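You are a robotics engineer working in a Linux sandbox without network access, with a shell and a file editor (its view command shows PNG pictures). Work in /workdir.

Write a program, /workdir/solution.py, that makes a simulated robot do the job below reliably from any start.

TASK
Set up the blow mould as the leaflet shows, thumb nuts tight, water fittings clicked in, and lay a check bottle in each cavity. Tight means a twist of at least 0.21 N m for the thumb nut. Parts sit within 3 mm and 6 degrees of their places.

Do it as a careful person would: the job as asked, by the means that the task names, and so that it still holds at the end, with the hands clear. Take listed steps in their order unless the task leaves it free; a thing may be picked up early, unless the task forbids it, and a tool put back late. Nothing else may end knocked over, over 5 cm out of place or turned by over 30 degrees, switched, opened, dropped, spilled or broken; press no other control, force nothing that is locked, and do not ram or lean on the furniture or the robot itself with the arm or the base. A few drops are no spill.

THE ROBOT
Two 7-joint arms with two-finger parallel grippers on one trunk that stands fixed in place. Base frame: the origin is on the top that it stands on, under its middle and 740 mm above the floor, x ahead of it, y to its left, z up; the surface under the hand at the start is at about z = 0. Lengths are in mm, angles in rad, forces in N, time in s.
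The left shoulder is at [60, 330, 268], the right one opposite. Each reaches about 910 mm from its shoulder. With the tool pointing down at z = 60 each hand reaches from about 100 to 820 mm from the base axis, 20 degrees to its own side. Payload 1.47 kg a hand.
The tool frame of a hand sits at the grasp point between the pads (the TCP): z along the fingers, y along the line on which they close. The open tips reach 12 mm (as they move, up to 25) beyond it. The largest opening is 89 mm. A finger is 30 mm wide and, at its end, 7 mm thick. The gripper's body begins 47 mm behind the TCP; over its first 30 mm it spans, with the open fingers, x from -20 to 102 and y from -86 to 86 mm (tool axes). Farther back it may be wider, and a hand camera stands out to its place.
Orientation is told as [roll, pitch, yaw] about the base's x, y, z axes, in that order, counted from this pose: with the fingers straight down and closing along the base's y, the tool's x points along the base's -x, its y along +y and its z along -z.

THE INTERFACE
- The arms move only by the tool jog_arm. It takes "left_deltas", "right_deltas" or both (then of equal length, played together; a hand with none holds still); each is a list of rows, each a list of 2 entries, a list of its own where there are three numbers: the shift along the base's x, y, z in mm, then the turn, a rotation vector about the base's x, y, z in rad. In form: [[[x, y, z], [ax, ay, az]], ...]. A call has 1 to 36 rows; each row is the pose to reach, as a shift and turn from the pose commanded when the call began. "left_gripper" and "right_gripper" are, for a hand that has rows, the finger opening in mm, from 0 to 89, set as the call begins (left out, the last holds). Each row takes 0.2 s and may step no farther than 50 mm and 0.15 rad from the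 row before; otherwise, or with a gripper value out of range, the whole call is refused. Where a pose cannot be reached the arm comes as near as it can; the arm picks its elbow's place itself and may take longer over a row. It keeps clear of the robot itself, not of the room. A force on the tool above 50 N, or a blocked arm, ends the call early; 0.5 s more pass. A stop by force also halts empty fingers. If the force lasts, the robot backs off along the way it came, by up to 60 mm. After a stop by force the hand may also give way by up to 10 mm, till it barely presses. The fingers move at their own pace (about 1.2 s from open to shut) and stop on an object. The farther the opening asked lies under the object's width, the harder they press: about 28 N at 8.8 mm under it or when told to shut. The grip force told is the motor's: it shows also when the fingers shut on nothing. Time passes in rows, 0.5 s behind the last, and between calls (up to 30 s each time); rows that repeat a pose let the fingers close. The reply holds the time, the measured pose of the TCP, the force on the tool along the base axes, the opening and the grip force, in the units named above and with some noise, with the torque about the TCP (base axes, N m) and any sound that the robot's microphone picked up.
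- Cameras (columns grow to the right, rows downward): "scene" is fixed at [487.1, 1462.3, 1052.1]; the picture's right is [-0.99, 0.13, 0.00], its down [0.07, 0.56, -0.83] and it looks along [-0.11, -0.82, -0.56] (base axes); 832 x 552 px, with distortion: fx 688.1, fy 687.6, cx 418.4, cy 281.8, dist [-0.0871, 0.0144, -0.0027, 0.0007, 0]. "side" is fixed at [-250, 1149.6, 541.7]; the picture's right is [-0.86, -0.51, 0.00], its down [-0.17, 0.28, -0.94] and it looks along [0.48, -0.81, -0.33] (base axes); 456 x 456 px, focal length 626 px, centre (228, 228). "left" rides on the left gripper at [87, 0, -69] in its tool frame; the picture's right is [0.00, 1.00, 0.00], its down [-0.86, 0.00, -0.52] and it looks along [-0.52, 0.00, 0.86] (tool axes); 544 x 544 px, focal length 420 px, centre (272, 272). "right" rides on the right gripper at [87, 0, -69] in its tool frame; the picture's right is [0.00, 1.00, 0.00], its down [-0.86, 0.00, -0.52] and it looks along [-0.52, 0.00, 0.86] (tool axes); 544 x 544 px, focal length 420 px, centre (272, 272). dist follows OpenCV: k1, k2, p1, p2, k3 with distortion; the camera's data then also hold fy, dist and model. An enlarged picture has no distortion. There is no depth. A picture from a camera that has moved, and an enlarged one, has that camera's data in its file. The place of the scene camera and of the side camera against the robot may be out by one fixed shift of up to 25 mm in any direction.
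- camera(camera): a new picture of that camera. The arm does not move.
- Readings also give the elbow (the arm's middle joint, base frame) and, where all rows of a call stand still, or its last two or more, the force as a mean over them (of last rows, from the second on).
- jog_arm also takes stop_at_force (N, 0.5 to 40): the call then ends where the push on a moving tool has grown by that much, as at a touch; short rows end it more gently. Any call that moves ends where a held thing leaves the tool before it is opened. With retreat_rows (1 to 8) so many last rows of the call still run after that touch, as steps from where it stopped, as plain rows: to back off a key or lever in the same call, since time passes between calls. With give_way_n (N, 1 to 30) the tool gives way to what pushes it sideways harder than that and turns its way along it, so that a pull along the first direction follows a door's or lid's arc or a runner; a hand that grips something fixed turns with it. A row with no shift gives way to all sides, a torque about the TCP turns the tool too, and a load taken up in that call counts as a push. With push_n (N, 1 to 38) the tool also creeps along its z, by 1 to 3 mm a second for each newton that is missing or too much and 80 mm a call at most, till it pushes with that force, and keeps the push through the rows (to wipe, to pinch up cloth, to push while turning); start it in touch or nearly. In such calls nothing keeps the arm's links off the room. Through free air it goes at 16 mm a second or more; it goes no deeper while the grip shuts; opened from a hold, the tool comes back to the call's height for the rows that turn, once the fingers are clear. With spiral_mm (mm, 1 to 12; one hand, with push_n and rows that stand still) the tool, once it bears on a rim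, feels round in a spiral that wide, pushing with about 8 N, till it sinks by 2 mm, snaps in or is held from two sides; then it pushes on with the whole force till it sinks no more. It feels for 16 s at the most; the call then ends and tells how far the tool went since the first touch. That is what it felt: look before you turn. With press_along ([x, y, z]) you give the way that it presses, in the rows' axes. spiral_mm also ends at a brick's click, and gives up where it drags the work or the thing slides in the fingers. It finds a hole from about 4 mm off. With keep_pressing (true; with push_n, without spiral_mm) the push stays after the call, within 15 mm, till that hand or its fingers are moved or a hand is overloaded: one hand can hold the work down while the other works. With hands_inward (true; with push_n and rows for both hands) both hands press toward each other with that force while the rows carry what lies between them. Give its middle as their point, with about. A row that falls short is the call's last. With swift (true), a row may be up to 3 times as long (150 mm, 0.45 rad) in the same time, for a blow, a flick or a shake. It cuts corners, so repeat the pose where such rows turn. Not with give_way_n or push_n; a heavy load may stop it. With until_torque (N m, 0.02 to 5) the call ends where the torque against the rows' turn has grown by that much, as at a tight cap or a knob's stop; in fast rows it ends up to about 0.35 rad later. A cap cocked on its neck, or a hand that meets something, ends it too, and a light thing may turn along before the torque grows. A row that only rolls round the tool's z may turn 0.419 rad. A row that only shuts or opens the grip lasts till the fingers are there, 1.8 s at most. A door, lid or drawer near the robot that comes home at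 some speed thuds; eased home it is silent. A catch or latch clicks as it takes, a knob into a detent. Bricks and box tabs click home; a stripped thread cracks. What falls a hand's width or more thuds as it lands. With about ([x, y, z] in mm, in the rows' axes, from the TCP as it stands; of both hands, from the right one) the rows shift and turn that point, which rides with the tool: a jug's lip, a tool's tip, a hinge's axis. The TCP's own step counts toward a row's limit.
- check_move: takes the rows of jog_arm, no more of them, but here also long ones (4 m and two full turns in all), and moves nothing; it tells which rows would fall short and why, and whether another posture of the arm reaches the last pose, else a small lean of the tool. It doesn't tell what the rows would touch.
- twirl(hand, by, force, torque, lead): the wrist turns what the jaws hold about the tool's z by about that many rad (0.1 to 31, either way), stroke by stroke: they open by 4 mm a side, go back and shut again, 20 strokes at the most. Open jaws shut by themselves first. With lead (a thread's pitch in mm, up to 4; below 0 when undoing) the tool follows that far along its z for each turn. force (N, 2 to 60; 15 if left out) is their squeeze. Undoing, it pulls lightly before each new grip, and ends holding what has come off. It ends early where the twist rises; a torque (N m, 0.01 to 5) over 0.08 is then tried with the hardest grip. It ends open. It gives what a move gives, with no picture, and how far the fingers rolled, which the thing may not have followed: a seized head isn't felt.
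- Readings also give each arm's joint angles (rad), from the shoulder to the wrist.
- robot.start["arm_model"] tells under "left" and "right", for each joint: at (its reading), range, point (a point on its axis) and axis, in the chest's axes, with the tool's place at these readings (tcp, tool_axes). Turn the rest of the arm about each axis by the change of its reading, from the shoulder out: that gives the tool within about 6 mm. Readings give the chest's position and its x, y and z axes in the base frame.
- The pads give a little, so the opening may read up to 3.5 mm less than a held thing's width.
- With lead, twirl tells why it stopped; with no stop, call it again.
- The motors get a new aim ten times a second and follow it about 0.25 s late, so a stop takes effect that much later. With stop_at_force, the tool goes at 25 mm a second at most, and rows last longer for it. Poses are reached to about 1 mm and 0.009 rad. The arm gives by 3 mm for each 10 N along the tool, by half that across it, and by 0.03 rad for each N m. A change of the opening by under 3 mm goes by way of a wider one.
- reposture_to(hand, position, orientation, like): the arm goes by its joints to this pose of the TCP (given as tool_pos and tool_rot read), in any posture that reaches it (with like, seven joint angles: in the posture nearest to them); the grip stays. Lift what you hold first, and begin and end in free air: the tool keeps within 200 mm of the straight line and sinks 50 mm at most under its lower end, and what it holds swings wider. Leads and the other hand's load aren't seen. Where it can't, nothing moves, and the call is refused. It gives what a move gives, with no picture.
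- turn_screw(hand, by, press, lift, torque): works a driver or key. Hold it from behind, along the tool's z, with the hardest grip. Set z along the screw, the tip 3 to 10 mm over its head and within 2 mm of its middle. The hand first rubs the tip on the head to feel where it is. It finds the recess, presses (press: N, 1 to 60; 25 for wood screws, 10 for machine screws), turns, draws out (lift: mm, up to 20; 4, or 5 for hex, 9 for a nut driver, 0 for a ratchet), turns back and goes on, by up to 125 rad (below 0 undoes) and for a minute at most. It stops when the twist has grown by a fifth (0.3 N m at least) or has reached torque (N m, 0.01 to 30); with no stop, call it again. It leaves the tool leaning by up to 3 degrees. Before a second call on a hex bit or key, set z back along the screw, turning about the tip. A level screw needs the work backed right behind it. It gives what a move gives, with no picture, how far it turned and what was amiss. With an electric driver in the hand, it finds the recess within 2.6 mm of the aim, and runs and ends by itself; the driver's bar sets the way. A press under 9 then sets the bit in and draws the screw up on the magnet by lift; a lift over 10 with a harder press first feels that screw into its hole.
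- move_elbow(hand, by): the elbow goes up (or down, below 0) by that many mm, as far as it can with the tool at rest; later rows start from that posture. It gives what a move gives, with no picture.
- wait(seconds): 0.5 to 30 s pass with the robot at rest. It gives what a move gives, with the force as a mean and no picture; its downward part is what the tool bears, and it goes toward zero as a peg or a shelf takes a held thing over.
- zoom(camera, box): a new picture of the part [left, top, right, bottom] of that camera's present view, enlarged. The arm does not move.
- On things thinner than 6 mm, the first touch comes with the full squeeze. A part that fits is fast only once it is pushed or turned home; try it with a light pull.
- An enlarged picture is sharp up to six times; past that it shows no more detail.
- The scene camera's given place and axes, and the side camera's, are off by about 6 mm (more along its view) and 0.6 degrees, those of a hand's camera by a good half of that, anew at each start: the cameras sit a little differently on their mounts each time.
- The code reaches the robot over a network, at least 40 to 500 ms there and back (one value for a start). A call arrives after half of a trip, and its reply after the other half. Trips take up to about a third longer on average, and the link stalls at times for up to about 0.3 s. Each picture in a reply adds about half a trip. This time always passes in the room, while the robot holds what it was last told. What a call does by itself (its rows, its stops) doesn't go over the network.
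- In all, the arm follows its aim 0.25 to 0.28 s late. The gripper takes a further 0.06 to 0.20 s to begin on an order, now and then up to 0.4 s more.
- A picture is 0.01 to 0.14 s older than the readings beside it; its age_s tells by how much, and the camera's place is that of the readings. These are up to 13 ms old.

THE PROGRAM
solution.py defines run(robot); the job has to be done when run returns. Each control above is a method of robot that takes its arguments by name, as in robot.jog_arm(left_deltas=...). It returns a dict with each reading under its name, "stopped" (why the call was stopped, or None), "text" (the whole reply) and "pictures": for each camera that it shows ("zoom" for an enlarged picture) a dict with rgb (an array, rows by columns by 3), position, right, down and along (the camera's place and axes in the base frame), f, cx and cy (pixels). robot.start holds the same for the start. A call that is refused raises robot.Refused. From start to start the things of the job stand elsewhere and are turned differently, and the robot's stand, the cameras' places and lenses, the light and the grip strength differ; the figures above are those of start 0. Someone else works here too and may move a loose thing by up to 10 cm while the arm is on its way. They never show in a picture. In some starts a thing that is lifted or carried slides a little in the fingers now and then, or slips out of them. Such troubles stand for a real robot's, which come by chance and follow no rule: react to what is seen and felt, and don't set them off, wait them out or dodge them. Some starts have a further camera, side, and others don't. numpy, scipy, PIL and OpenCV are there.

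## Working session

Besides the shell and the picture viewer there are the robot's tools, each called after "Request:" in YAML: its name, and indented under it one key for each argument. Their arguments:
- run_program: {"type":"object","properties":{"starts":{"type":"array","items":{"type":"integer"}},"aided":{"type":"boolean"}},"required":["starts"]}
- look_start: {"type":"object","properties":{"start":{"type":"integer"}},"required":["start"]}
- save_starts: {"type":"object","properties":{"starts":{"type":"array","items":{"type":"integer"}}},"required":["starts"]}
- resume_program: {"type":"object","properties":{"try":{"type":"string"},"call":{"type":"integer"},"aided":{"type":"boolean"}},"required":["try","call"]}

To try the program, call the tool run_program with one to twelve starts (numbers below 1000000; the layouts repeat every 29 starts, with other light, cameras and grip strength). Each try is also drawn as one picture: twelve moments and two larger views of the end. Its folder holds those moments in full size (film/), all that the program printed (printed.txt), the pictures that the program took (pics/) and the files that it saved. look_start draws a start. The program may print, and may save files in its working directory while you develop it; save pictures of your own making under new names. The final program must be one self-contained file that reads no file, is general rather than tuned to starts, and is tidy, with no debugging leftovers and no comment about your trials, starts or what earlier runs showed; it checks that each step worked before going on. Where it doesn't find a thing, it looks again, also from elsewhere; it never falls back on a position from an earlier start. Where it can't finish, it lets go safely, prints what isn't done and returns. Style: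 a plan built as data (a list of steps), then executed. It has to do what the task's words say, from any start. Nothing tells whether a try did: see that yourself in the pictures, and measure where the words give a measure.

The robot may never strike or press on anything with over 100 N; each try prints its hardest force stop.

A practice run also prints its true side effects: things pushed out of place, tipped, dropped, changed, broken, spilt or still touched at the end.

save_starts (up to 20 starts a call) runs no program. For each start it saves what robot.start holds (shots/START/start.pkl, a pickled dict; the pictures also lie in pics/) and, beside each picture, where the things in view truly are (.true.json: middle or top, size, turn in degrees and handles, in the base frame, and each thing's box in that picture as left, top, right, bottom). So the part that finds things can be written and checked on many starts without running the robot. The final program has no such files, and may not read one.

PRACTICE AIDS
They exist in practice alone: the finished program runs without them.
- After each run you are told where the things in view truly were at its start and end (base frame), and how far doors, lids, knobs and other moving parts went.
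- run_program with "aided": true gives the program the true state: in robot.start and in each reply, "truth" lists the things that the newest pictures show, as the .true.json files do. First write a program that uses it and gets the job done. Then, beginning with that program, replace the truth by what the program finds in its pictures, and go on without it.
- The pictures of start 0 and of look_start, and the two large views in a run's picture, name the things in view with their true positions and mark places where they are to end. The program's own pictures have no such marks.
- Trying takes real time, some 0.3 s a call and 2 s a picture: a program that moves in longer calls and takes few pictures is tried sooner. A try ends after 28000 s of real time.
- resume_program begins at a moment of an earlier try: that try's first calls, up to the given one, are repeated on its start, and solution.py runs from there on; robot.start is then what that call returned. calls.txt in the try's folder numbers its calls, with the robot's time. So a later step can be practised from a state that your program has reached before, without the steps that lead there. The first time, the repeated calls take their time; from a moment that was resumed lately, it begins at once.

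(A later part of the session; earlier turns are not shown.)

```bash
cd /workdir && cat dev/src/30_fit.py dev/src/35_search.py
```

```text
# ---------------------------------------------------------------- pictures and edge fitting

def in_sight(points, eyes, things):
    """Which points none of the things hides from the eye, or from each point's own eye."""
    seen = np.ones(len(points), bool)
    for thing in things:
        back = inv(thing.pose)
        seen &= ~thing.shape.hides(apply(back, points), apply(back, eyes))
    return seen


def sample(image, pixels):
    return cv2.remap(image, pixels.astype(np.float32), None, cv2.INTER_CUBIC, borderMode=cv2.BORDER_REPLICATE)


def given_pose(picture):
    """The pose that a picture gives for its camera, with the axes right, down and along."""
    axes = np.column_stack([picture["right"], picture["down"], picture["along"]])
    return frame(picture["position"], turn(rotvec(axes)))


class Camera:
    """A hand's camera."""

    def __init__(self, picture, tool):
        given, read = given_pose(picture), tool @ CAMERA
        self.shift, self.spin = (read - given)[:3, 3], read[:3, :3] @ given[:3, :3].T
        self.correction = np.eye(4)     # how it really sits on its mount
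        self.tint = None                # the bench's tint in its pictures

    def read_pose(self, picture):
        """A picture's pose, without the fixed offset that it has against the readings of the tool."""
        given = given_pose(picture)
        return frame(given[:3, 3] + self.shift, self.spin @ given[:3, :3])


class View:
    """A picture with the pose of its camera, and what of the robot screens it."""

    def __init__(self, picture, camera, jaws, balls):
        self.given, self.camera, self.rgb = camera.read_pose(picture), camera, picture["rgb"]
        self.f, self.centre = picture["f"], np.array([picture["cx"], picture["cy"]]) - 0.5
        self.tool = self.given @ inv(CAMERA)
        self.screens, self.balls = [Thing(jaws, self.tool)], balls

    @property
    def pose(self):
        return self.given @ self.camera.correction

    @property
    def eye(self):
        return self.pose[:3, 3]

    def local(self, points):
        return (points - self.eye) @ self.pose[:3, :3]

    def project(self, points):
        p = self.local(points)
        return self.centre + self.f * p[..., :2] / np.maximum(p[..., 2:], 1.0)

    def scale(self, point):
        """Pixels to a mm at that point."""
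        return self.f / max(self.local(point)[2], 1.0)

    def ray(self, pixel):
        xy = (np.asarray(pixel, float) - self.centre) / self.f
        return unit(np.concatenate([xy, np.ones_like(xy[..., :1])], -1) @ self.pose[:3, :3].T)

    def on_level(self, pixel, height):
        ray = self.ray(pixel)
        return self.eye + ray * (height - self.eye[2]) / np.minimum(ray[..., 2:], -1e-3)

    def holds(self, pixels, border=3):
        return ((pixels > border) & (pixels < np.array(self.rgb.shape[1::-1]) - 1 - border)).all(-1)

    def sees(self, points, others=()):
        return self.holds(self.project(points)) & in_sight(points, self.eye, (*self.screens, *others))

    def silhouette(self, things, margin=0.0):
        """The pixels that the things cover, grown by a margin in mm."""
        mask = np.zeros(self.rgb.shape[:2], np.uint8)
        for thing in things:
            for solid in thing.shape.solids:
                corners = apply(thing.pose, solid.corners)
                if self.local(corners)[:, 2].max() > 1:
                    hull = cv2.convexHull(self.project(corners).clip(-9000, 9000).round().astype(np.int32))
                    cv2.fillConvexPoly(mask, hull, 1)
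                    cv2.polylines(mask, [hull], True, 1, int(min(1 + 2 * margin * self.scale(corners.mean(0)), 60)))
        return mask > 0

    @property
    def chroma(self):
        logs = np.log(cv2.GaussianBlur(self.rgb.astype(np.float32), (0, 0), 0.8) + 6)
        return logs[..., [0, 2]] - logs[..., 1:2]

    @property
    @functools.lru_cache(12)
    def colours(self):
        """A mask for each colour, judged against the bench."""
        redder, bluer = np.moveaxis(self.chroma - self.camera.tint, -1, 0)
        cooler = 0.85 * bluer - 0.53 * redder
        red = (redder > 0.3) & (redder > -1.9 * bluer)
        orange = (cooler < -0.27) & (redder > -0.45 * bluer) & ~red
        masks = dict(red=red, orange=orange, brass=(bluer < -0.22) & (redder < -0.45 * bluer),
                     blue=(cooler > 0.55) & (redder < -0.3), grey=(cooler > 0.09) & (cooler < 0.55) & ~red)
        masks["bench"] = np.hypot(redder, bluer) < 0.09
        masks["clear"] = masks["grey"] | masks["bench"]
        return masks

    @functools.lru_cache(10)
    def blurred(self, sigma):
        return cv2.GaussianBlur(np.sqrt(self.rgb.astype(np.float32) + 8) * 20, (0, 0), sigma)

    def tones(self, sigma):
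        """The picture smoothed by about sigma, on a scale that lifts the contrast of dark faces, and that sigma."""
        sigma = 0.8 * 1.5 ** round(np.log(max(sigma, 0.8) / 0.8) / np.log(1.5))
        return self.blurred(sigma), sigma

    def visible_edges(self, shape, pose, others=()):
        edges = shape.outline(apply(inv(pose), self.eye))
        return edges[self.sees(apply(pose, edges[:, :3]), others)]

    def normals(self, edges, pose):
        points = apply(pose, edges[:, :3])
        pixels = self.project(points)
        way = unit(self.project(points + 0.1 * edges[:, 3:] @ pose[:3, :3].T) - pixels)
        return points, pixels, way[:, ::-1] * (1, -1)

    def find_edges(self, pixels, normals, reach):
        """Offset (pixels) and strength (0 to 1) of the likeliest edge across each model point."""
        image, sigma = self.tones(reach / 7)
        offsets = np.linspace(-reach, reach, 29)
        spots = pixels[:, None] + offsets[:, None] * normals[:, None]
        sideways = (normals[:, ::-1] * (1, -1))[:, None] * 1.5 * sigma
        profile = sum(sample(image, spots + k * sideways) for k in (-1, 0, 1)) / 3
        pitch = offsets[1] - offsets[0]
        slope = norm(profile[:, 2:] - profile[:, :-2], axis=2) / (2 * pitch) * np.hypot(sigma, 1)
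        before, here, after = slope[:, :-2], slope[:, 1:-1], slope[:, 2:]
        peaks = (here > before) & (here >= after)
        merit = peaks * here / (here + 8) * np.exp(-(offsets[2:-2] / reach) ** 2 * 1.5)
        best = np.arange(len(pixels)), merit.argmax(1)
        a, b, c = before[best], here[best], after[best]
        offset = offsets[2:-2][best[1]] + pitch * np.clip(0.5 * (a - c) / (a - 2 * b + c - 1e-6), -1, 1)
        return offset, peaks[best] * b ** 2 / (b ** 2 + 9)

    def pulls(self, edges, pose, reach):
        """Each edge point, its gradient (mm across the edge for each mm of shift), its miss and weight."""
        points, pixels, normals = self.normals(edges, pose)
        p = self.local(points)
        scale = self.f / np.median(p[:, 2])
        reach_px = max(reach * scale, 3.0)
        offset, strength = self.find_edges(pixels, normals, reach_px)
        gradient = np.column_stack([normals, -(normals * p[:, :2]).sum(1) / p[:, 2]]) * self.f / p[:, 2:] / scale
        weight = strength / (1 + (offset / (0.25 * reach_px)) ** 2)
        return points, gradient @ self.pose[:3, :3].T, offset / scale, weight


ON_LEVEL = np.diag([9, 9, 0, 0, 0, 0.2])
ANYHOW = np.diag([9, 9, 9, 0.4, 0.4, 0.4])


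def scan(shape, pose, candidates, views, slack, others=()):
    """That one of a stack of candidates near a pose whose edges the views show best, to within slack mm."""
    scores = np.zeros(len(candidates))
    for view in views:
        edges = view.visible_edges(shape, pose, others)
        edges = edges[::1 + len(edges) // 400]
        if len(edges):
            image, sigma = view.tones(slack * view.scale(apply(pose, shape.middle)))
            pixels, across = view.project(apply(candidates, edges[:, :3])), sigma * view.normals(edges, pose)[2]
            step = norm(sample(image, pixels + across) - sample(image, pixels - across), axis=-1)
            scores += (step / (step + 8)).sum(1)
    return candidates[scores.argmax()]


def refine(shape, pose, views, freedom, others=(), reaches=(2.5, 1.6, 1.0, 0.6, 0.4)):
    """Pull a pose onto the pictures' edges. The columns of freedom are its likely shifts and turns."""
    moved = np.zeros(6)
    for reach in reaches:
        seen = [(view, view.visible_edges(shape, pose, others)) for view in views]
        for _ in range(3):
            about = apply(pose, shape.middle)
            lhs, rhs = np.eye(6), -moved
            for view, edges in seen:
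                if len(edges) > 5:
                    points, gradient, miss, weight = view.pulls(edges, pose, reach)
                    rows = np.hstack([gradient, np.cross(points - about, gradient)]) @ freedom
                    weight = weight / max(reach, 0.6) ** 2
                    lhs, rhs = lhs + rows.T @ (rows * weight[:, None]), rhs + rows.T @ (miss * weight)
            step = np.linalg.solve(lhs, rhs)
            moved += step
            step = freedom @ step
            pose = shifted(turned(pose, step[3:], about), step[:3])
    return pose


def agreement(shape, pose, views, others=(), within=0.35):
    """The share of the model's visible edges that the pictures show."""
    votes = [np.zeros(8)]
    for view in views:
        edges = view.visible_edges(shape, pose, others)
        if len(edges):
            _, pixels, normals = view.normals(edges, pose)
            slack = max(within * view.scale(apply(pose, shape.middle)), 0.9)
            offset, strength = view.find_edges(pixels, normals, 3.5 * slack)
            votes.append(strength * np.exp(-0.5 * (offset / slack) ** 2))
    return float(np.concatenate(votes).mean())


def adjust_camera(shape, pose, views):
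    """Fit a camera's mount to its pictures of a level shape. Gives the shape's pose, if enough of them agree."""
    camera, sightings = views[0].camera, []
    for view in views:
        shifts = grid(*[steps(-16, 16, 2)] * 2, [0]) @ view.pose[:3, :3].T
        own = scan(shape, pose, shifted(np.tile(pose, (len(shifts), 1, 1)), shifts), [view], 2)
        own = refine(shape, own, [view], ANYHOW, (), (5, 5, 3, 3, 2, 1.2, 0.8, 0.8))
        marks = view.visible_edges(shape, own)[::10, :3]
        if len(marks) > 15 and agreement(shape, own, [view]) > 0.65:
            sightings.append((view, marks, view.project(apply(own, marks))))

    def misses(p):
        camera.correction = frame(p[:3], turn(p[3:6] / 300))
        trial = pose @ frame((p[6], p[7], 0), turn(Z * p[8] / 300))
        return np.concatenate([0.05 * p] + [(view.project(apply(trial, marks)) - pixels).ravel()
                                            for view, marks, pixels in sightings])

    best = least_squares(misses, np.zeros(9), loss="soft_l1", f_scale=0.4).x
    if len(sightings) < 3 or np.median(abs(misses(best))) > 0.6:
        return None
    return pose @ frame((best[6], best[7], 0), turn(Z * best[8] / 300))
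# ---------------------------------------------------------------- searching pictures

SIGHTS = sphere(200)
BEARINGS = 8
DOUBTFUL, LIKELY, CERTAIN = 0.42, 0.56, 0.68     # merits of a fit


def bench_tint(views):
    """The chroma of the bench, which is the warmest of the large surfaces."""
    chroma = np.vstack([view.chroma[::4, ::4].reshape(-1, 2) for view in views])
    warmth = chroma[:, 0] - chroma[:, 1]
    low, high = np.percentile(warmth, (80, 93))
    guess = np.median(chroma[(warmth >= low) & (warmth <= high)], axis=0)
    return np.median(chroma[norm(chroma - guess, axis=1) < 0.07], axis=0)


def robot_mask(view):
    """The pixels that show the robot's arms and fingers."""
    mask = view.silhouette(view.screens, 3).astype(np.uint8)
    for centre, radius in view.balls:
        rim = centre + (radius + 18) * SIGHTS
        rim = rim[view.local(rim)[:, 2] > 20]
        if len(rim):
            cv2.fillConvexPoly(mask, cv2.convexHull(view.project(rim).round().astype(np.int32)), 1)
    return mask > 0


class Overview:
    """Several pictures of the bench, read as maps."""
    PITCH = 3.0

    def __init__(self, views):
        self.views = views
        self.xs, self.ys = np.arange(-150, 850, self.PITCH), np.arange(-1050, 1050, self.PITCH)
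        self.clear = [~robot_mask(view) for view in views]

    def share(self, colour, height):
        """How much each spot at that height looks of that colour, from -1 to 1; 0 where it is not seen."""
        spots = grid(self.xs, self.ys, [height]).reshape(len(self.xs), -1, 3)
        votes, seen = 0, 0
        for view, clear in zip(self.views, self.clear):
            layers = np.dstack([clear * (2.0 * view.colours[colour] - 1), clear]).astype(np.float32)
            layers = cv2.remap(layers, view.project(spots).astype(np.float32), None, cv2.INTER_LINEAR)
            votes, seen = votes + layers[..., 0], seen + layers[..., 1]
        return votes / np.maximum(seen, 1)

    def bench(self):
        """The lowest and the highest x and y at which the bench is seen."""
        mask = cv2.morphologyEx((self.share("bench", 0) > 0.3).astype(np.uint8), cv2.MORPH_OPEN, np.ones((5, 5)))
        return np.percentile(np.column_stack([self.xs[rows], self.ys[columns]]), (0.05, 99.95), axis=0)

    def oblongs(self, length, width, height, taken=()):
        """The level poses, best first, at which a grey oblong lies apart from the things already taken."""
        grey = self.share("grey", height)
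        spots = grid(self.xs, self.ys, [0]).reshape(*grey.shape, 3)
        for thing in taken:
            local = apply(inv(thing.pose), spots)[..., :2]
            grey[((local > thing.shape.low[:2] - 5) & (local < thing.shape.high[:2] + 5)).all(-1)] = -0.5
        half = int(np.hypot(length, width) / 2 / self.PITCH) + 5
        offsets = grid(*[np.arange(-half, half + 1) * self.PITCH] * 2, [0]).reshape(2 * half + 1, -1, 3)
        scores, yaws = [], steps(-0.2, 0.2, 0.04)
        for yaw in yaws:
            outside = (abs(offsets @ turn(Z * yaw))[..., :2] - (length / 2, width / 2)).max(-1)
            inner, rim = outside < 0, (outside > 0) & (outside < 10)
            scores.append(cv2.filter2D(grey, -1, inner / inner.sum() - rim / rim.sum(), borderType=cv2.BORDER_CONSTANT))
        best, best_yaw = np.max(scores, 0), np.argmax(scores, 0)
        for _ in range(5):
            peak = np.unravel_index(best.argmax(), best.shape)
            yield frame(spots[peak], turn(Z * yaws[best_yaw[peak]]))
            best[norm(spots - spots[peak], axis=-1) < min(length, width)] = -2


def unexplained(view, room, bench):
    """For each colour, and for sharp edges, the pixels on the bench that the known things do not account for."""
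    plain = room.all_of(MOULD, TRAY, BAR, BAR_REST)
    known_edges, scale = np.zeros(view.rgb.shape[:2], np.uint8), view.scale(view.eye * (1, 1, 0))
    for thing in plain:
        for pixel in view.project(apply(thing.pose, view.visible_edges(thing.shape, thing.pose)[:, :3])):
            cv2.circle(known_edges, pixel.round().astype(int).tolist(), 1, 1, -1)
    to_edge = cv2.distanceTransform(1 - known_edges, cv2.DIST_L2, 3) / scale
    ground = view.on_level(np.indices(known_edges.shape)[::-1].transpose(1, 2, 0), 0)[..., :2]
    free = ((ground > bench[0] + 6) & (ground < bench[1] - 6)).all(-1) & ~robot_mask(view)
    free &= ~view.silhouette(room.besides(*plain, *room.all_of(NECK, BODY)), 4)
    beside_inserts = ~view.silhouette(room.all_of(NECK, BODY), 4)
    tones = view.tones(1)[0]
    slope = np.hypot(*(norm(cv2.Sobel(tones, -1, *way), axis=-1) for way in ((1, 0), (0, 1)))) / 8
    masks = {colour: view.colours[colour] & (to_edge > 2) for colour in ("blue", "red", "orange", "brass")}
    masks["grey"] = view.colours["grey"] & ~view.silhouette(plain, 3) & beside_inserts
    masks["sharp"] = (slope > 20) & (to_edge > 3) & beside_inserts
    return {cue: mask & free for cue, mask in masks.items()}


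def blobs(view, mask):
    """The area in square mm and the middle pixel of each patch of a mask."""
    scale = view.scale(view.eye * (1, 1, 0))
    joined = cv2.morphologyEx(mask.astype(np.uint8), cv2.MORPH_CLOSE, np.ones((1 + 2 * round(2 * scale),) * 2))
    joined = cv2.morphologyEx(joined, cv2.MORPH_OPEN, np.ones((3, 3)))
    _, _, stats, middles = cv2.connectedComponentsWithStats(joined)
    return [(area / scale ** 2, middle) for area, middle in zip(stats[1:, cv2.CC_STAT_AREA], middles[1:])]


@functools.cache
def template(shape, sight):
    """Some of the edge points, about the shape's middle, that are seen from one direction."""
    edges = shape.outline(shape.middle + 330 * SIGHTS[sight])
    return edges[np.linspace(0, len(edges) - 1, 130).astype(int)] - (*shape.middle, 0, 0, 0)


def clues(view, colour, centre, pitch, half):
    """Maps around a point, pitch mm to a pixel: edges for each bearing, then the colour."""
    step = view.scale(centre) * pitch
    warp = np.column_stack([np.eye(2) * step, view.project(centre) - half * step])

    def patch(image):
        return cv2.warpAffine(image, warp, (2 * half + 1,) * 2, flags=cv2.INTER_LINEAR | cv2.WARP_INVERSE_MAP,
                              borderMode=cv2.BORDER_REPLICATE)

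    tones = patch(view.tones(0.4 * step)[0])
    across, down = cv2.Sobel(tones, -1, 1, 0, ksize=1), cv2.Sobel(tones, -1, 0, 1, ksize=1)
    energy = (across ** 2 + down ** 2).sum(-1)
    maps = []
    for t in np.arange(BEARINGS) * np.pi / BEARINGS:
        along = ((np.cos(t) * across + np.sin(t) * down) ** 2).sum(-1)
        response = (along / (energy + 1)) ** 4 * energy / (energy + 14 ** 2)
        maps.append(0.5 * response + 0.5 * cv2.dilate(response, np.ones((3, 3))))
    maps.append(patch(cv2.blur(view.colours[colour].astype(np.float32), (1 + int(step),) * 2)))
    return np.array(maps, np.float32)


def guesses(kind, turns, spots, views, count):
    """The poses, with the kind's middle at one of the spots, whose edges and colour suit the views best."""
    shape, centre = kind.shape, spots.mean(0)
    pitch = match_pitch(shape)
    totals = []
    for view in views:
        step = view.scale(centre) * pitch
        offsets = np.round((view.project(spots) - view.project(centre)) / step).astype(int)
        span, rim = abs(offsets).max(), int(1.3 * shape.radius / pitch) + 1
        windows = sliding_window_view(clues(view, kind.colour, centre, pitch, span + rim), (2 * span + 1,) * 2, (1, 2))
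        flatten = (view.project(centre + np.eye(3)) - view.project(centre)) / step
        sights = (turns.transpose(0, 2, 1) @ unit(view.eye - centre) @ SIGHTS.T).argmax(1)
        totals.append((windows, (offsets[:, 1] + span) * (2 * span + 1) + offsets[:, 0] + span, flatten, sights, rim))
    found = []
    for i, spin in enumerate(turns):
        score = 0
        for windows, where, flatten, sights, rim in totals:
            edges, to_map = template(shape, sights[i]), spin.T @ flatten
            pixels, ways = edges[:, :3] @ to_map, edges[:, 3:] @ to_map
            bearing = np.round(np.arctan2(ways[:, 0], -ways[:, 1]) * BEARINGS / np.pi).astype(int) % BEARINGS
            pixels = np.round(np.vstack([pixels, 0.75 * pixels[::4]])).astype(int).clip(-rim, rim) + rim
            layer = np.append(bearing, np.full(len(pixels) - len(bearing), BEARINGS))
            score = score + windows[layer, pixels[:, 1], pixels[:, 0]].mean(0).ravel()[where]
        found.append((score.max(), frame(spots[score.argmax()] - spin @ shape.middle, spin)))
    poses = []
    for _, pose in sorted(found, key=lambda item: -item[0]):
        if all(np.greater(mismatch(kind, pose, other), (4 * pitch, 0.4)).any() for other in poses):
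            poses.append(pose)
        if len(poses) == count:
            break
    return poses


def match_pitch(shape):
    return max(1.0, shape.radius / 18)


def mismatch(kind, a, b):
    """The distance and the angle between two poses of a kind, leaving out turns that do not show."""
    distance = norm(apply(a, kind.shape.middle) - apply(b, kind.shape.middle))
    if kind.is_round:
        return distance, angle(a[:3, 2], b[:3, 2])
    return distance, min(norm(rotvec((inv(a) @ b @ like)[:3, :3])) for like in kind.likes)


def attitudes(kind, usual):
    """Turns in which a kind may lie: as it usually rests, or any."""
    if usual:
        ups, yaws = kind.rests[:1], circle(1 if kind.is_round and kind.rests[0] @ Z else 36)
    elif kind.is_round:
        return turn([swing(Z, axis) for axis in sphere(400)])
    else:
        ups, yaws = [*np.eye(3), *-np.eye(3), *sphere(140)], circle(30)
    return np.array([turn(Z * yaw) @ turn(swing(up, Z)) for up in ups for yaw in yaws])


def merit(thing, views, room):
    """How well a thing explains the views, from about 0 to 1."""
    others = room.besides(thing)
    if any(other.kind is thing.kind and norm(other.middle - thing.middle) < 9 for other in others):
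        return 0.0
    if thing.kind is BOTTLE and any(norm(apply(body.pose, Z * INSERT_HEIGHT) - thing.middle) < 14
                                    for body in room.all_of(BODY) if body.placed):
        return 0.0      # an empty cavity has the same outline
    edges = agreement(thing.shape, thing.pose, views, others)
    inside, spill = [], []
    for view in views:
        colour, body = view.colours[thing.kind.colour], view.silhouette([thing])
        free = ~view.silhouette([*others, *view.screens], 1)
        rim = view.silhouette([thing], 6) & ~view.silhouette([thing], 2) & free
        inside.append(colour[body].sum() / (body.sum() + 1))
        spill.append((view.colours["grey"] if thing.kind is BOTTLE else colour)[rim].sum() / (rim.sum() + 500))
    gap = room.touch(thing)
    unreal = 0.04 * max(0, gap - 1.5) + 0.09 * max(0, -gap - 1.5)
    return edges - max(0, 0.35 - np.mean(inside)) - 0.5 * np.mean(spill) - unreal


def settle(thing, views, room):
    """Set a thing that is nearly level exactly so, on what it rests on."""
    up = thing.pose[:3, :3] @ thing.kind.rests[0]
    if angle(up, Z) < 0.07:
        thing.pose = turned(thing.pose, swing(up, Z), thing.middle)
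        standing = shifted(thing.pose, Z * room.lift_to_stand(thing))
        thing.pose = refine(thing.shape, standing, views, ON_LEVEL, room.besides(thing), (1.6, 1.0, 0.6, 0.4))


def polish(thing, views, room):
    """Refit a thing from nearby poses, as its fit may have caught on a highlight or a shadow."""
    for jolt in np.random.default_rng(0).normal(size=(16, 6)) * np.repeat((2.2, 0.08), 3):
        pose = shifted(turned(thing.pose, jolt[3:], thing.middle), jolt[:3])
        rival = Thing(thing.kind, refine(thing.shape, pose, views, ANYHOW, room.things, (2.2, 1.3, 0.7, 0.4)))
        rival.merit = merit(rival, views, room)
        if rival.merit > thing.merit:
            thing.pose, thing.merit = rival.pose, rival.merit


def identify(kinds, point, views, room):
    """The thing of one of the kinds that best explains the views near a point, if any does at all."""
    found = []
    for usual in (True, False):
        for kind in kinds:
            pitch, reach = match_pitch(kind.shape), 14 + 0.5 * kind.shape.radius
            spots = point + grid(*[np.arange(-reach, reach, 1.3 * pitch)] * 3)
            spots = spots[(spots[:, 2] > 3) & (room.distance(spots, reach=99) < kind.shape.radius + 2)]
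            for pose in guesses(kind, attitudes(kind, usual), spots, views, 2 if usual else 6) if len(spots) else ():
                reaches = np.geomspace(2 * pitch, 0.5, 5)
                found.append(Thing(kind, refine(kind.shape, pose, views, ANYHOW, room.things, reaches), tuple(views)))
                found[-1].merit = merit(found[-1], views, room)
        found = sorted(found, key=lambda thing: -thing.merit)[:3]
        if found and found[0].merit > CERTAIN:
            break
    else:
        for thing in found:
            if thing.merit > DOUBTFUL - 0.08:
                polish(thing, views, room)
    best = max(found, key=lambda thing: thing.merit, default=None)
    if best is None or best.merit < DOUBTFUL:
        return None
    settle(best, views, room)
    return best
```

```bash
cd /workdir && cat dev/src/60_look.py dev/src/90_plan.py dev/src/95_run.py
```

```text
# ---------------------------------------------------------------- looking about

def looking_poses(point, distances, leans, yaws):
    """Tool poses whose camera looks at a point, leaning from the vertical by each of the leans."""
    poses = []
    for distance, lean, yaw in itertools.product(distances, leans, yaws):
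        camera = frame(axes=turn(Z * yaw) @ turn(Y * (0.545 - lean)) @ HAND_DOWN) @ frame(axes=CAMERA[:3, :3])
        poses.append(shifted(camera, point - distance * camera[:3, 2]) @ inv(CAMERA))
    return np.array(poses)


class Eyes:
    """Finds things with the hand cameras and keeps the room up to date."""

    def __init__(self, rig):
        self.rig, self.room, self.bench, self.mould = rig, rig.room, None, None
        self.doubts = []
        self.mould_for = {}     # the mould's pose by each arm's own measure

    def go_look(self, poses, costs, hands=HANDS):
        """Bring a hand to the best of some looking poses, and open its fingers out of the picture."""
        rig = self.rig
        clear = (rig.hand_clearance(poses, WIDEST) > 14) & (apply(poses, PALM.skin)[..., 2].min(1) > CRUISE + 60)
        rig.reach(poses, np.where(clear, costs, np.inf), hands)
        if rig.gap < WIDEST - 3:
            rig.jaws(WIDEST)

    def look_at(self, point, half, earlier=(), hands=HANDS, distance=320, lean=0.55, ignore=()):
        """A picture of half mm around a point, from a side that the earlier views did not have."""
        poses = looking_poses(point, [distance], (0.25, 0.545, 0.8), circle(12))
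        eyes = (poses @ CAMERA)[:, :3, 3]
        marks = point + np.vstack([8 * sphere(8), ring(0 * Z, 20, 12)[:, :3]])
        marks = marks[self.room.distance(marks, ignore) > 0]
        seen = in_sight(np.tile(marks, (len(eyes), 1)), np.repeat(eyes, len(marks), 0), self.room.besides(*ignore))
        costs = 0.3 * (~seen).reshape(len(eyes), -1).sum(1) + 1.5 * abs(np.arccos(unit(eyes - point)[:, 2]) - lean)
        for view in earlier:
            costs += 3 * np.maximum(0, 0.8 - np.arccos(np.clip(unit(eyes - point) @ unit(view.eye - point), -1, 1)))
        self.go_look(poses, costs, hands)
        return self.rig.view(point, half)

    def look_down(self, x, y, height=500.0, yaw=0.0):
        """A wide picture of the bench around a spot."""
        leans, yaws = (0, 0.2, 0.4), yaw + np.array([0, 0.3, -0.3, 0.7, -0.7, 1.5, -1.5, np.pi])
        costs = np.add.outer(4 * np.array(leans), 1.5 * abs(yaws - yaw)).ravel()
        self.go_look(looking_poses(np.array([x, y, 0.0]), [height], leans, yaws), costs,
                     [HANDS[y < 0]] if self.mould is None else HANDS)
        return self.rig.view()

    def fit_flat(self, kind, pose, views, span, yaw=0.04):
        """How well, and at what level pose within span mm and a yaw of a guess, a large thing suits the views."""
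        others = [thing for thing in self.room.things if thing.kind is not kind or kind is BAR]
        near = [shifted(turned(pose, Z * t, pose[:3, 3]), shift) for t in steps(-yaw, yaw, 0.04)
                for shift in grid(*[steps(-span, span, 4)] * 2, [0])]
        pose = scan(kind.shape, pose, np.array(near), views, 2.5, others)
        pose = refine(kind.shape, pose, views, ON_LEVEL, others, (6, 4, 3))
        return agreement(kind.shape, pose, views, others, 2.5), pose

    def find_flat(self, overview, kind, height, level=0.0):
        """Add the large flat thing whose top, at that height, shows in the overview as a grey oblong."""
        top = kind.shape.solids[0]
        for spot in overview.oblongs(*(top.high - top.low)[:2], height, self.room.all_of(MOULD, TRAY, BAR)):
            fits = [self.fit_flat(kind, spot @ frame(Z * level, turn(Z * yaw)), overview.views, 24)
                    for yaw in ((0,) if kind is BAR else (0, np.pi))]
            score, pose = max(fits, key=lambda fit: fit[0])
            if score > 0.55:
                self.room.things.append(Thing(kind, pose))
                return self.room.things[-1]
        return None

    def calibrate(self, wide_views):
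        """Fit the mounts of both cameras, and the mould's pose, to pictures of the mould."""
        spots = ((0, 100, 0.25), (-40, 0, 0.8), (40, -60, 0.545), (0, 0, 0.25), (-30, 60, 0.545), (0, -90, 0.545))
        for hand, side in zip(HANDS[::-1], SIDES[::-1]):
            views, wide = [], [view for view in wide_views if view.camera is self.rig.cameras[hand]]
            for x, y, lean in spots:
                point = apply(self.mould.pose, (x, side * y, MOULD_TOP + 10))
                views.append(self.look_at(point, 200, views, [hand], distance=260, lean=lean))
                pose = adjust_camera(MOULD.shape, self.mould.pose, views + wide) if len(views) > 2 else None
                if pose is not None and sum(agreement(MOULD.shape, pose, [view]) > 0.5 for view in views) > 2:
                    self.mould_for[hand] = pose
                    break
            else:
                raise Trouble(f"the {hand} camera's pictures of the mould do not agree")
        self.mould.pose = between(*self.mould_for.values())

    def survey(self):
        """Find the mould, calibrate the cameras on it, and find everything else."""
        views = [self.look_down(290, y) for y in (-130, 130)]
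        for view in views:
            view.camera.tint = bench_tint([view])
        for more in ((), (-380, 380), (0,)):
            views += [self.look_down(330, y) for y in more]
            self.mould = self.find_flat(Overview(views), MOULD, MOULD_TOP)
            if self.mould:
                break
        else:
            raise Trouble("the mould is not to be seen")
        middle = self.mould.pose[1, 3]
        views += [self.look_down(310, middle + y) for y in (500, 250, 0, -250, -500)]
        for camera in self.rig.cameras.values():
            camera.tint = bench_tint([view for view in views if view.camera is camera])
        behind = frame(self.mould.pose[:3, 3] + 260 * X, LEAFLET_LEAN)
        leaflet = Thing(LEAFLET, self.fit_flat(LEAFLET, behind, views, 40)[1])
        self.room.things.append(leaflet)
        self.calibrate(views)
        leaflet.pose = self.fit_flat(LEAFLET, leaflet.pose, views, 12)[1]
        self.bench = Overview(views).bench()
        self.gather(views)
        self.search()

    def missing(self):
        return [kind for kind in (*SMALL_KINDS, BAR) if len(self.room.all_of(kind)) < kind.count]

    def look_over(self, spots):
        """Take wide pictures from some spots, and bring the room up to date by them."""
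        views = []
        for spot in spots:
            with contextlib.suppress(Trouble):
                views.append(self.look_down(*spot))
        if views:
            self.follow_moved(views)
            self.gather(views)

    def look_around(self, point):
        self.look_over([(np.clip(point[0], 200, 500), point[1] + y, 450, 0) for y in (-70, 70)])

    def search(self, near=None):
        """Look over the bench, first near a point, until no part is missing. In the end the doubtful ones count."""
        if near is not None and self.missing():
            self.look_around(near)
        ys = self.mould.pose[1, 3] + np.array([500, 250, 0, -250, -500])
        for spots in ([(310, y, 500, 0) for y in ys],
                      [(x, y, 400, yaw) for x, yaw in ((170, 1.5), (470, -1.5)) for y in ys]):
            if self.missing():
                self.look_over(spots)
        for thing in sorted(self.doubts, key=lambda doubt: -doubt.merit):
            if thing.kind in self.missing() and self.room.touch(thing) > -3:
                self.room.things.append(thing)
        self.doubts = []

    def follow_moved(self, views):
        """Follow the stands if they have been pushed, and forget loose things that are no longer in their places."""
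        for thing in self.room.all_of(LEAFLET, BAR_REST):
            before = agreement(thing.shape, thing.pose, views, self.room.besides(thing), 2.5)
            score, pose = self.fit_flat(thing.kind, thing.pose, views, 48, 0.12) if before < 0.6 else (0, None)
            if score > max(0.55, before + 0.15):
                thing.pose = pose
        for thing in self.room.all_of(*SMALL_KINDS, BAR, TRAY):
            others, marks = self.room.besides(thing), apply(thing.pose, thing.shape.skin[::5])
            clear = [view for view in views if view.sees(marks, others).mean() > 0.6
                     and not robot_mask(view)[view.silhouette([thing])].any()]
            if clear and not thing.placed and agreement(thing.shape, thing.pose, clear, others, 1.2) < 0.25:
                self.room.things.remove(thing)

    def find_again(self, thing):
        """Look for a thing where it last was, and then farther off."""
        self.room.things = self.room.besides(thing)
        last = thing.middle
        if self.room.touch(thing) > 5:
            last = self.resting_point(last + np.outer(np.arange(0, last[2], 2), -Z))
        found = thing.kind in self.missing() and self.check_lead([thing.kind], last)
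        if found:
            found.rechecked = norm(found.middle - thing.middle) < 3
        self.search(last)

    def inspect(self, kinds, point):
        """Look at a point from two or three sides, and tell what is there."""
        radius, views, thing = max(kind.shape.radius for kind in kinds), [], None
        for lean in (0.55, 0.55, 0.25):
            aim = thing.middle if thing else point
            views.append(self.look_at(aim, 28 + radius, views, [self.rig.hand] if views else HANDS, lean=lean))
            if len(views) > 1:
                thing = identify(kinds, point, views, self.room)
                if thing and thing.merit > CERTAIN and thing.is_level:
                    break
        return thing

    def check_lead(self, kinds, point):
        """Add the thing that is at a point to the room, or keep it in mind if it is doubtful."""
        with contextlib.suppress(Trouble):
            thing = self.inspect(kinds, point)
            if thing and thing.merit > LIKELY:
                self.room.things.append(thing)
                return thing
            self.doubts += [thing] if thing else []
        return None

    def gather_flat(self, views):
        """Find the tray with its bottles, and the bars on their rest."""
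        overview = Overview(views)
        tray = not self.room.all_of(TRAY) and self.find_flat(overview, TRAY, 18)
        while BAR in self.missing() and not self.room.all_of(BAR_REST) and self.find_flat(overview, BAR, 20, level=16):
            bars = self.room.all_of(BAR)
            if len(bars) == BAR.count:
                rest = frame((bars[0].middle + bars[1].middle) * (0.5, 0.5, 0), bars[0].pose[:3, :3])
                rest = refine(BAR_REST.shape, rest, views, ON_LEVEL, bars, (5, 3, 2))
                self.room.things.append(Thing(BAR_REST, rest))
        for y in (-40, 40):
            if tray and BOTTLE in self.missing():
                self.check_lead([BOTTLE], apply(tray.pose, (73, y, 42)))

    def gather(self, views):
        """Inspect what the views show besides the known things, until no part is missing."""
        self.gather_flat(views)
        masks = [unexplained(view, self.room, self.bench) for view in views]
        for cue in masks[0]:
            duds = []
            while len(duds) < 5:
                kinds = [kind for kind in self.missing() if cue in (kind.colour.replace("clear", "grey"), "sharp")]
                leads = [(area, self.aim_point(view, pixel)) for view, mask in zip(views, masks)
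                         for area, pixel in blobs(view, mask[cue]) if kinds and area > 30]
                leads = [lead for lead in leads if all(norm(lead[1] - dud) > 20 for dud in duds)]
                if not leads:
                    break
                point = max(leads, key=lambda lead: lead[0])[1]
                thing = self.check_lead(kinds, point)
                if thing is None:
                    duds.append(point)
                    continue
                for view, mask in zip(views, masks):
                    covered = view.silhouette([thing], 5)
                    for layer in mask.values():
                        layer &= ~covered

    def resting_point(self, points):
        """The first of some falling points at which a small thing would lie on what is there."""
        below = points - Z * 17
        return points[np.argmax(self.room.distance(below, self.room.all_of(ARM_COLUMN, POLE, LEAFLET)) < 0)]

    def aim_point(self, view, pixel):
        return self.resting_point(view.on_level(np.tile(pixel, (40, 1)), np.linspace(100, 0, 40)[:, None]))

    # ---- close looks from where the hand is

    def slid(self, thing, views, span):
        """The pose that suits the views best of those to which a thing may have slid by up to span mm."""
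        shifts = grid(*[steps(-span, span, 1)] * 2, [0])
        near = shifted(np.tile(thing.pose, (len(shifts), 1, 1)), shifts)
        return scan(thing.shape, thing.pose, near, views, 0.7, self.room.besides(thing))

    def sight(self, thing, span):
        """The thing as one picture shows it within span mm of where it is taken to be, with its merit."""
        view, others = self.rig.view(thing.middle, thing.shape.radius + span + 8), self.room.besides(thing)
        fits = [refine(thing.shape, pose, [view], ON_LEVEL, others, (1.6, 1.0, 0.6, 0.4))
                for pose in (thing.pose, self.slid(thing, [view], span))]
        scores = [agreement(thing.shape, pose, [view], others, 0.5) for pose in fits]
        better = int(scores[1] > scores[0] + 0.03)
        return Thing(thing.kind, fits[better], (view,), scores[better])

    def measure(self, thing, views=()):
        """Fit a thing, near where it is taken to be, to pictures from two sides. Gives how well they agree."""
        views, others = list(views), self.room.besides(thing)
        while len(views) < 2:
            views.append(self.look_at(thing.middle, thing.shape.radius + 14, views,
                                      [self.rig.hand] if views else HANDS, distance=240, ignore=[thing]))
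        guesses = [thing.pose, shifted(thing.pose, 4 * Z), shifted(thing.pose, 9 * Z), self.slid(thing, views, 14)]
        fits = [refine(thing.shape, pose, views, ANYHOW, others) for pose in guesses]
        scores = [agreement(thing.shape, pose, views, others, 0.5) - 0.03 * (i > 0) for i, pose in enumerate(fits)]
        thing.pose = fits[np.argmax(scores)]
        return max(scores)

    def check_grasp(self):
        """Measure how the held thing sits in the fingers.

        A slide along the line of sight hardly shows, so it is believed only on strong evidence.
        """
        rig, thing, shape = self.rig, self.rig.held, self.rig.held.shape
        view, others = rig.view(thing.middle, shape.radius + 14), self.room.besides(thing)
        gripped, closing = view.tool @ inv(rig.grasp), view.tool[:3, 1]
        middle, pads = apply(gripped, shape.middle), apply(view.tool, Z * (tip(rig.gap) - 6))
        ray = unit(np.cross(closing, np.cross(middle - view.eye, closing)))
        axes = np.column_stack([np.cross(closing, ray), closing, ray])
        slides, guesses = grid(steps(-14, 14, 0.7), [0], (-7, 0, 7)) @ axes.T, [gripped]
        for turns in ([0], steps(-0.3, 0.3, 0.06)):
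            near = [shifted(np.tile(turned(gripped, closing * t, pads), (len(slides), 1, 1)), slides) for t in turns]
            scanned = scan(shape, gripped, np.vstack(near), [view], 0.6, others)
            depth = (apply(scanned, shape.middle) - middle) @ ray
            guesses += [shifted(scanned, ray * (along - depth)) for along in steps(-12, 12, 2)]
        freedom = np.kron(np.eye(2), axes) @ np.diag([1.0, 0.5, 0, 0.004, 0.05, 0.004])
        fits = []
        for pose in guesses:
            pose = refine(shape, pose, [view], freedom, others, (1.6, 1.0, 0.6, 0.4, 0.3))
            across, _, along = abs((apply(pose, shape.middle) - middle) @ axes)
            doubt = 0.04 * bool(fits) + 0.005 * across + along * (0.035 if across < 1.5 else 0.01)
            doubt += 0.5 * norm(rotvec(pose[:3, :3] @ gripped[:3, :3].T))
            fits.append((agreement(shape, pose, [view], others) - doubt, pose))
        score, pose = max(fits, key=lambda fit: fit[0])
        if score < 0.35:
            raise Trouble(f"the {thing.kind.name} does not sit in the fingers as it should")
        rig.grasp = inv(pose) @ view.tool
        thing.pose = rig.tool() @ inv(rig.grasp)

    def mould_error(self, point):
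        """The correction that a picture from here gives for places on the mould near a point."""
        view, others = self.rig.view(point, 90), self.room.besides(self.mould)
        known = self.mould_for[self.rig.hand]
        pose = refine(MOULD.shape, known, [view], ON_LEVEL / 8, others, (1.6, 1.0, 0.6, 0.4))
        is_sound = norm(apply(pose @ inv(known), point) - point) < 2.5 and agreement(
            MOULD.shape, pose, [view], others) > 0.4
        return (pose if is_sound else known) @ inv(self.mould.pose)
# ---------------------------------------------------------------- the plan

# place: the part's pose in the mould's frame. entry: how far above it the part meets its seat's rim.
# bring, fasten: how it gets there and how it is made fast. drop: how far above its place it may be let go.
Step = namedtuple("Step", "name kind place entry bring fasten drop", defaults=[Worker.insert, None, 0])
BLUE_SIDE, RED_SIDE = SIDES
SIDE_NAMES = {BLUE_SIDE: "on the blue side", RED_SIDE: "on the red side"}
STUD_NAMES = {1: "on the far stud", -1: "on the near stud"}


def in_pocket(kind, x, side, **how):
    return Step(f"{kind.name} {SIDE_NAMES[side]}", kind, frame((x, side * POCKET_Y, POCKET_FLOOR)), **how)


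def on_stud(kind, end, height, **how):
    return Step(f"{kind.name} {STUD_NAMES[end]}", kind, frame((end * STUD_X, 0, MOULD_TOP + height)), **how)


def in_hole(kind, x, side, spigot, **how):
    return Step(f"{kind.name} {SIDE_NAMES[side]}", kind, frame((x, side * HOLE_Y, MOULD_TOP - spigot)), spigot, **how)


def in_cavity(kind, x, side, **how):
    place = frame((x, side * POCKET_Y, POCKET_FLOOR + INSERT_HEIGHT - 0.7), turn(Y * np.pi / 2))
    return Step(f"{kind.name} {SIDE_NAMES[side]}", kind, place, **how)


PLAN = [
    *(in_pocket(BASE, -49.25, side, entry=15.4, bring=Worker.push_to_end) for side in SIDES),
    *(in_pocket(NECK, 44.75, side, entry=15.4, bring=Worker.push_to_end) for side in SIDES),
    *(in_pocket(BODY, -4.5, side, entry=INSERT_HEIGHT) for side in SIDES),
    *(on_stud(BAR, end, 4.1, entry=22.5, bring=Worker.lay_on_stud, drop=3) for end in SIDES),
    *(on_stud(NUT, end, 8.1, entry=10.1, bring=Worker.start_thread, fasten=Worker.tighten) for end in SIDES),
    in_hole(BLUE, PORT_X, BLUE_SIDE, 11, bring=Worker.set_in_port, fasten=Worker.click_in),
    in_hole(RED, PORT_X, RED_SIDE, 11, bring=Worker.set_in_port, fasten=Worker.click_in),
    *(in_hole(BUSH, -side * GUIDE_X, side, 12.9) for side in SIDES),
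    *(in_hole(PIN, side * GUIDE_X, side, 12.8) for side in SIDES),
    *(in_cavity(BOTTLE, -37.2, side, entry=24, bring=Worker.lay_in_cavity, drop=6.7) for side in SIDES),
]
UNCLAMPED = [step for step in PLAN if step.kind in (BLUE, RED, BUSH, PIN, BOTTLE)]
def run(robot):
    worker = Worker(robot)
    try:
        worker.eyes.survey()
        for step in PLAN:
            worker.carry_out(step)
        for step in UNCLAMPED:
            worker.review(step)
    except Trouble as trouble:
        print(f"Stopped: {trouble}.")
    finally:
        worker.stand_down()
        for step in PLAN:
            if step.name not in worker.fitted:
                print(f"Not done: {step.name}.")
```

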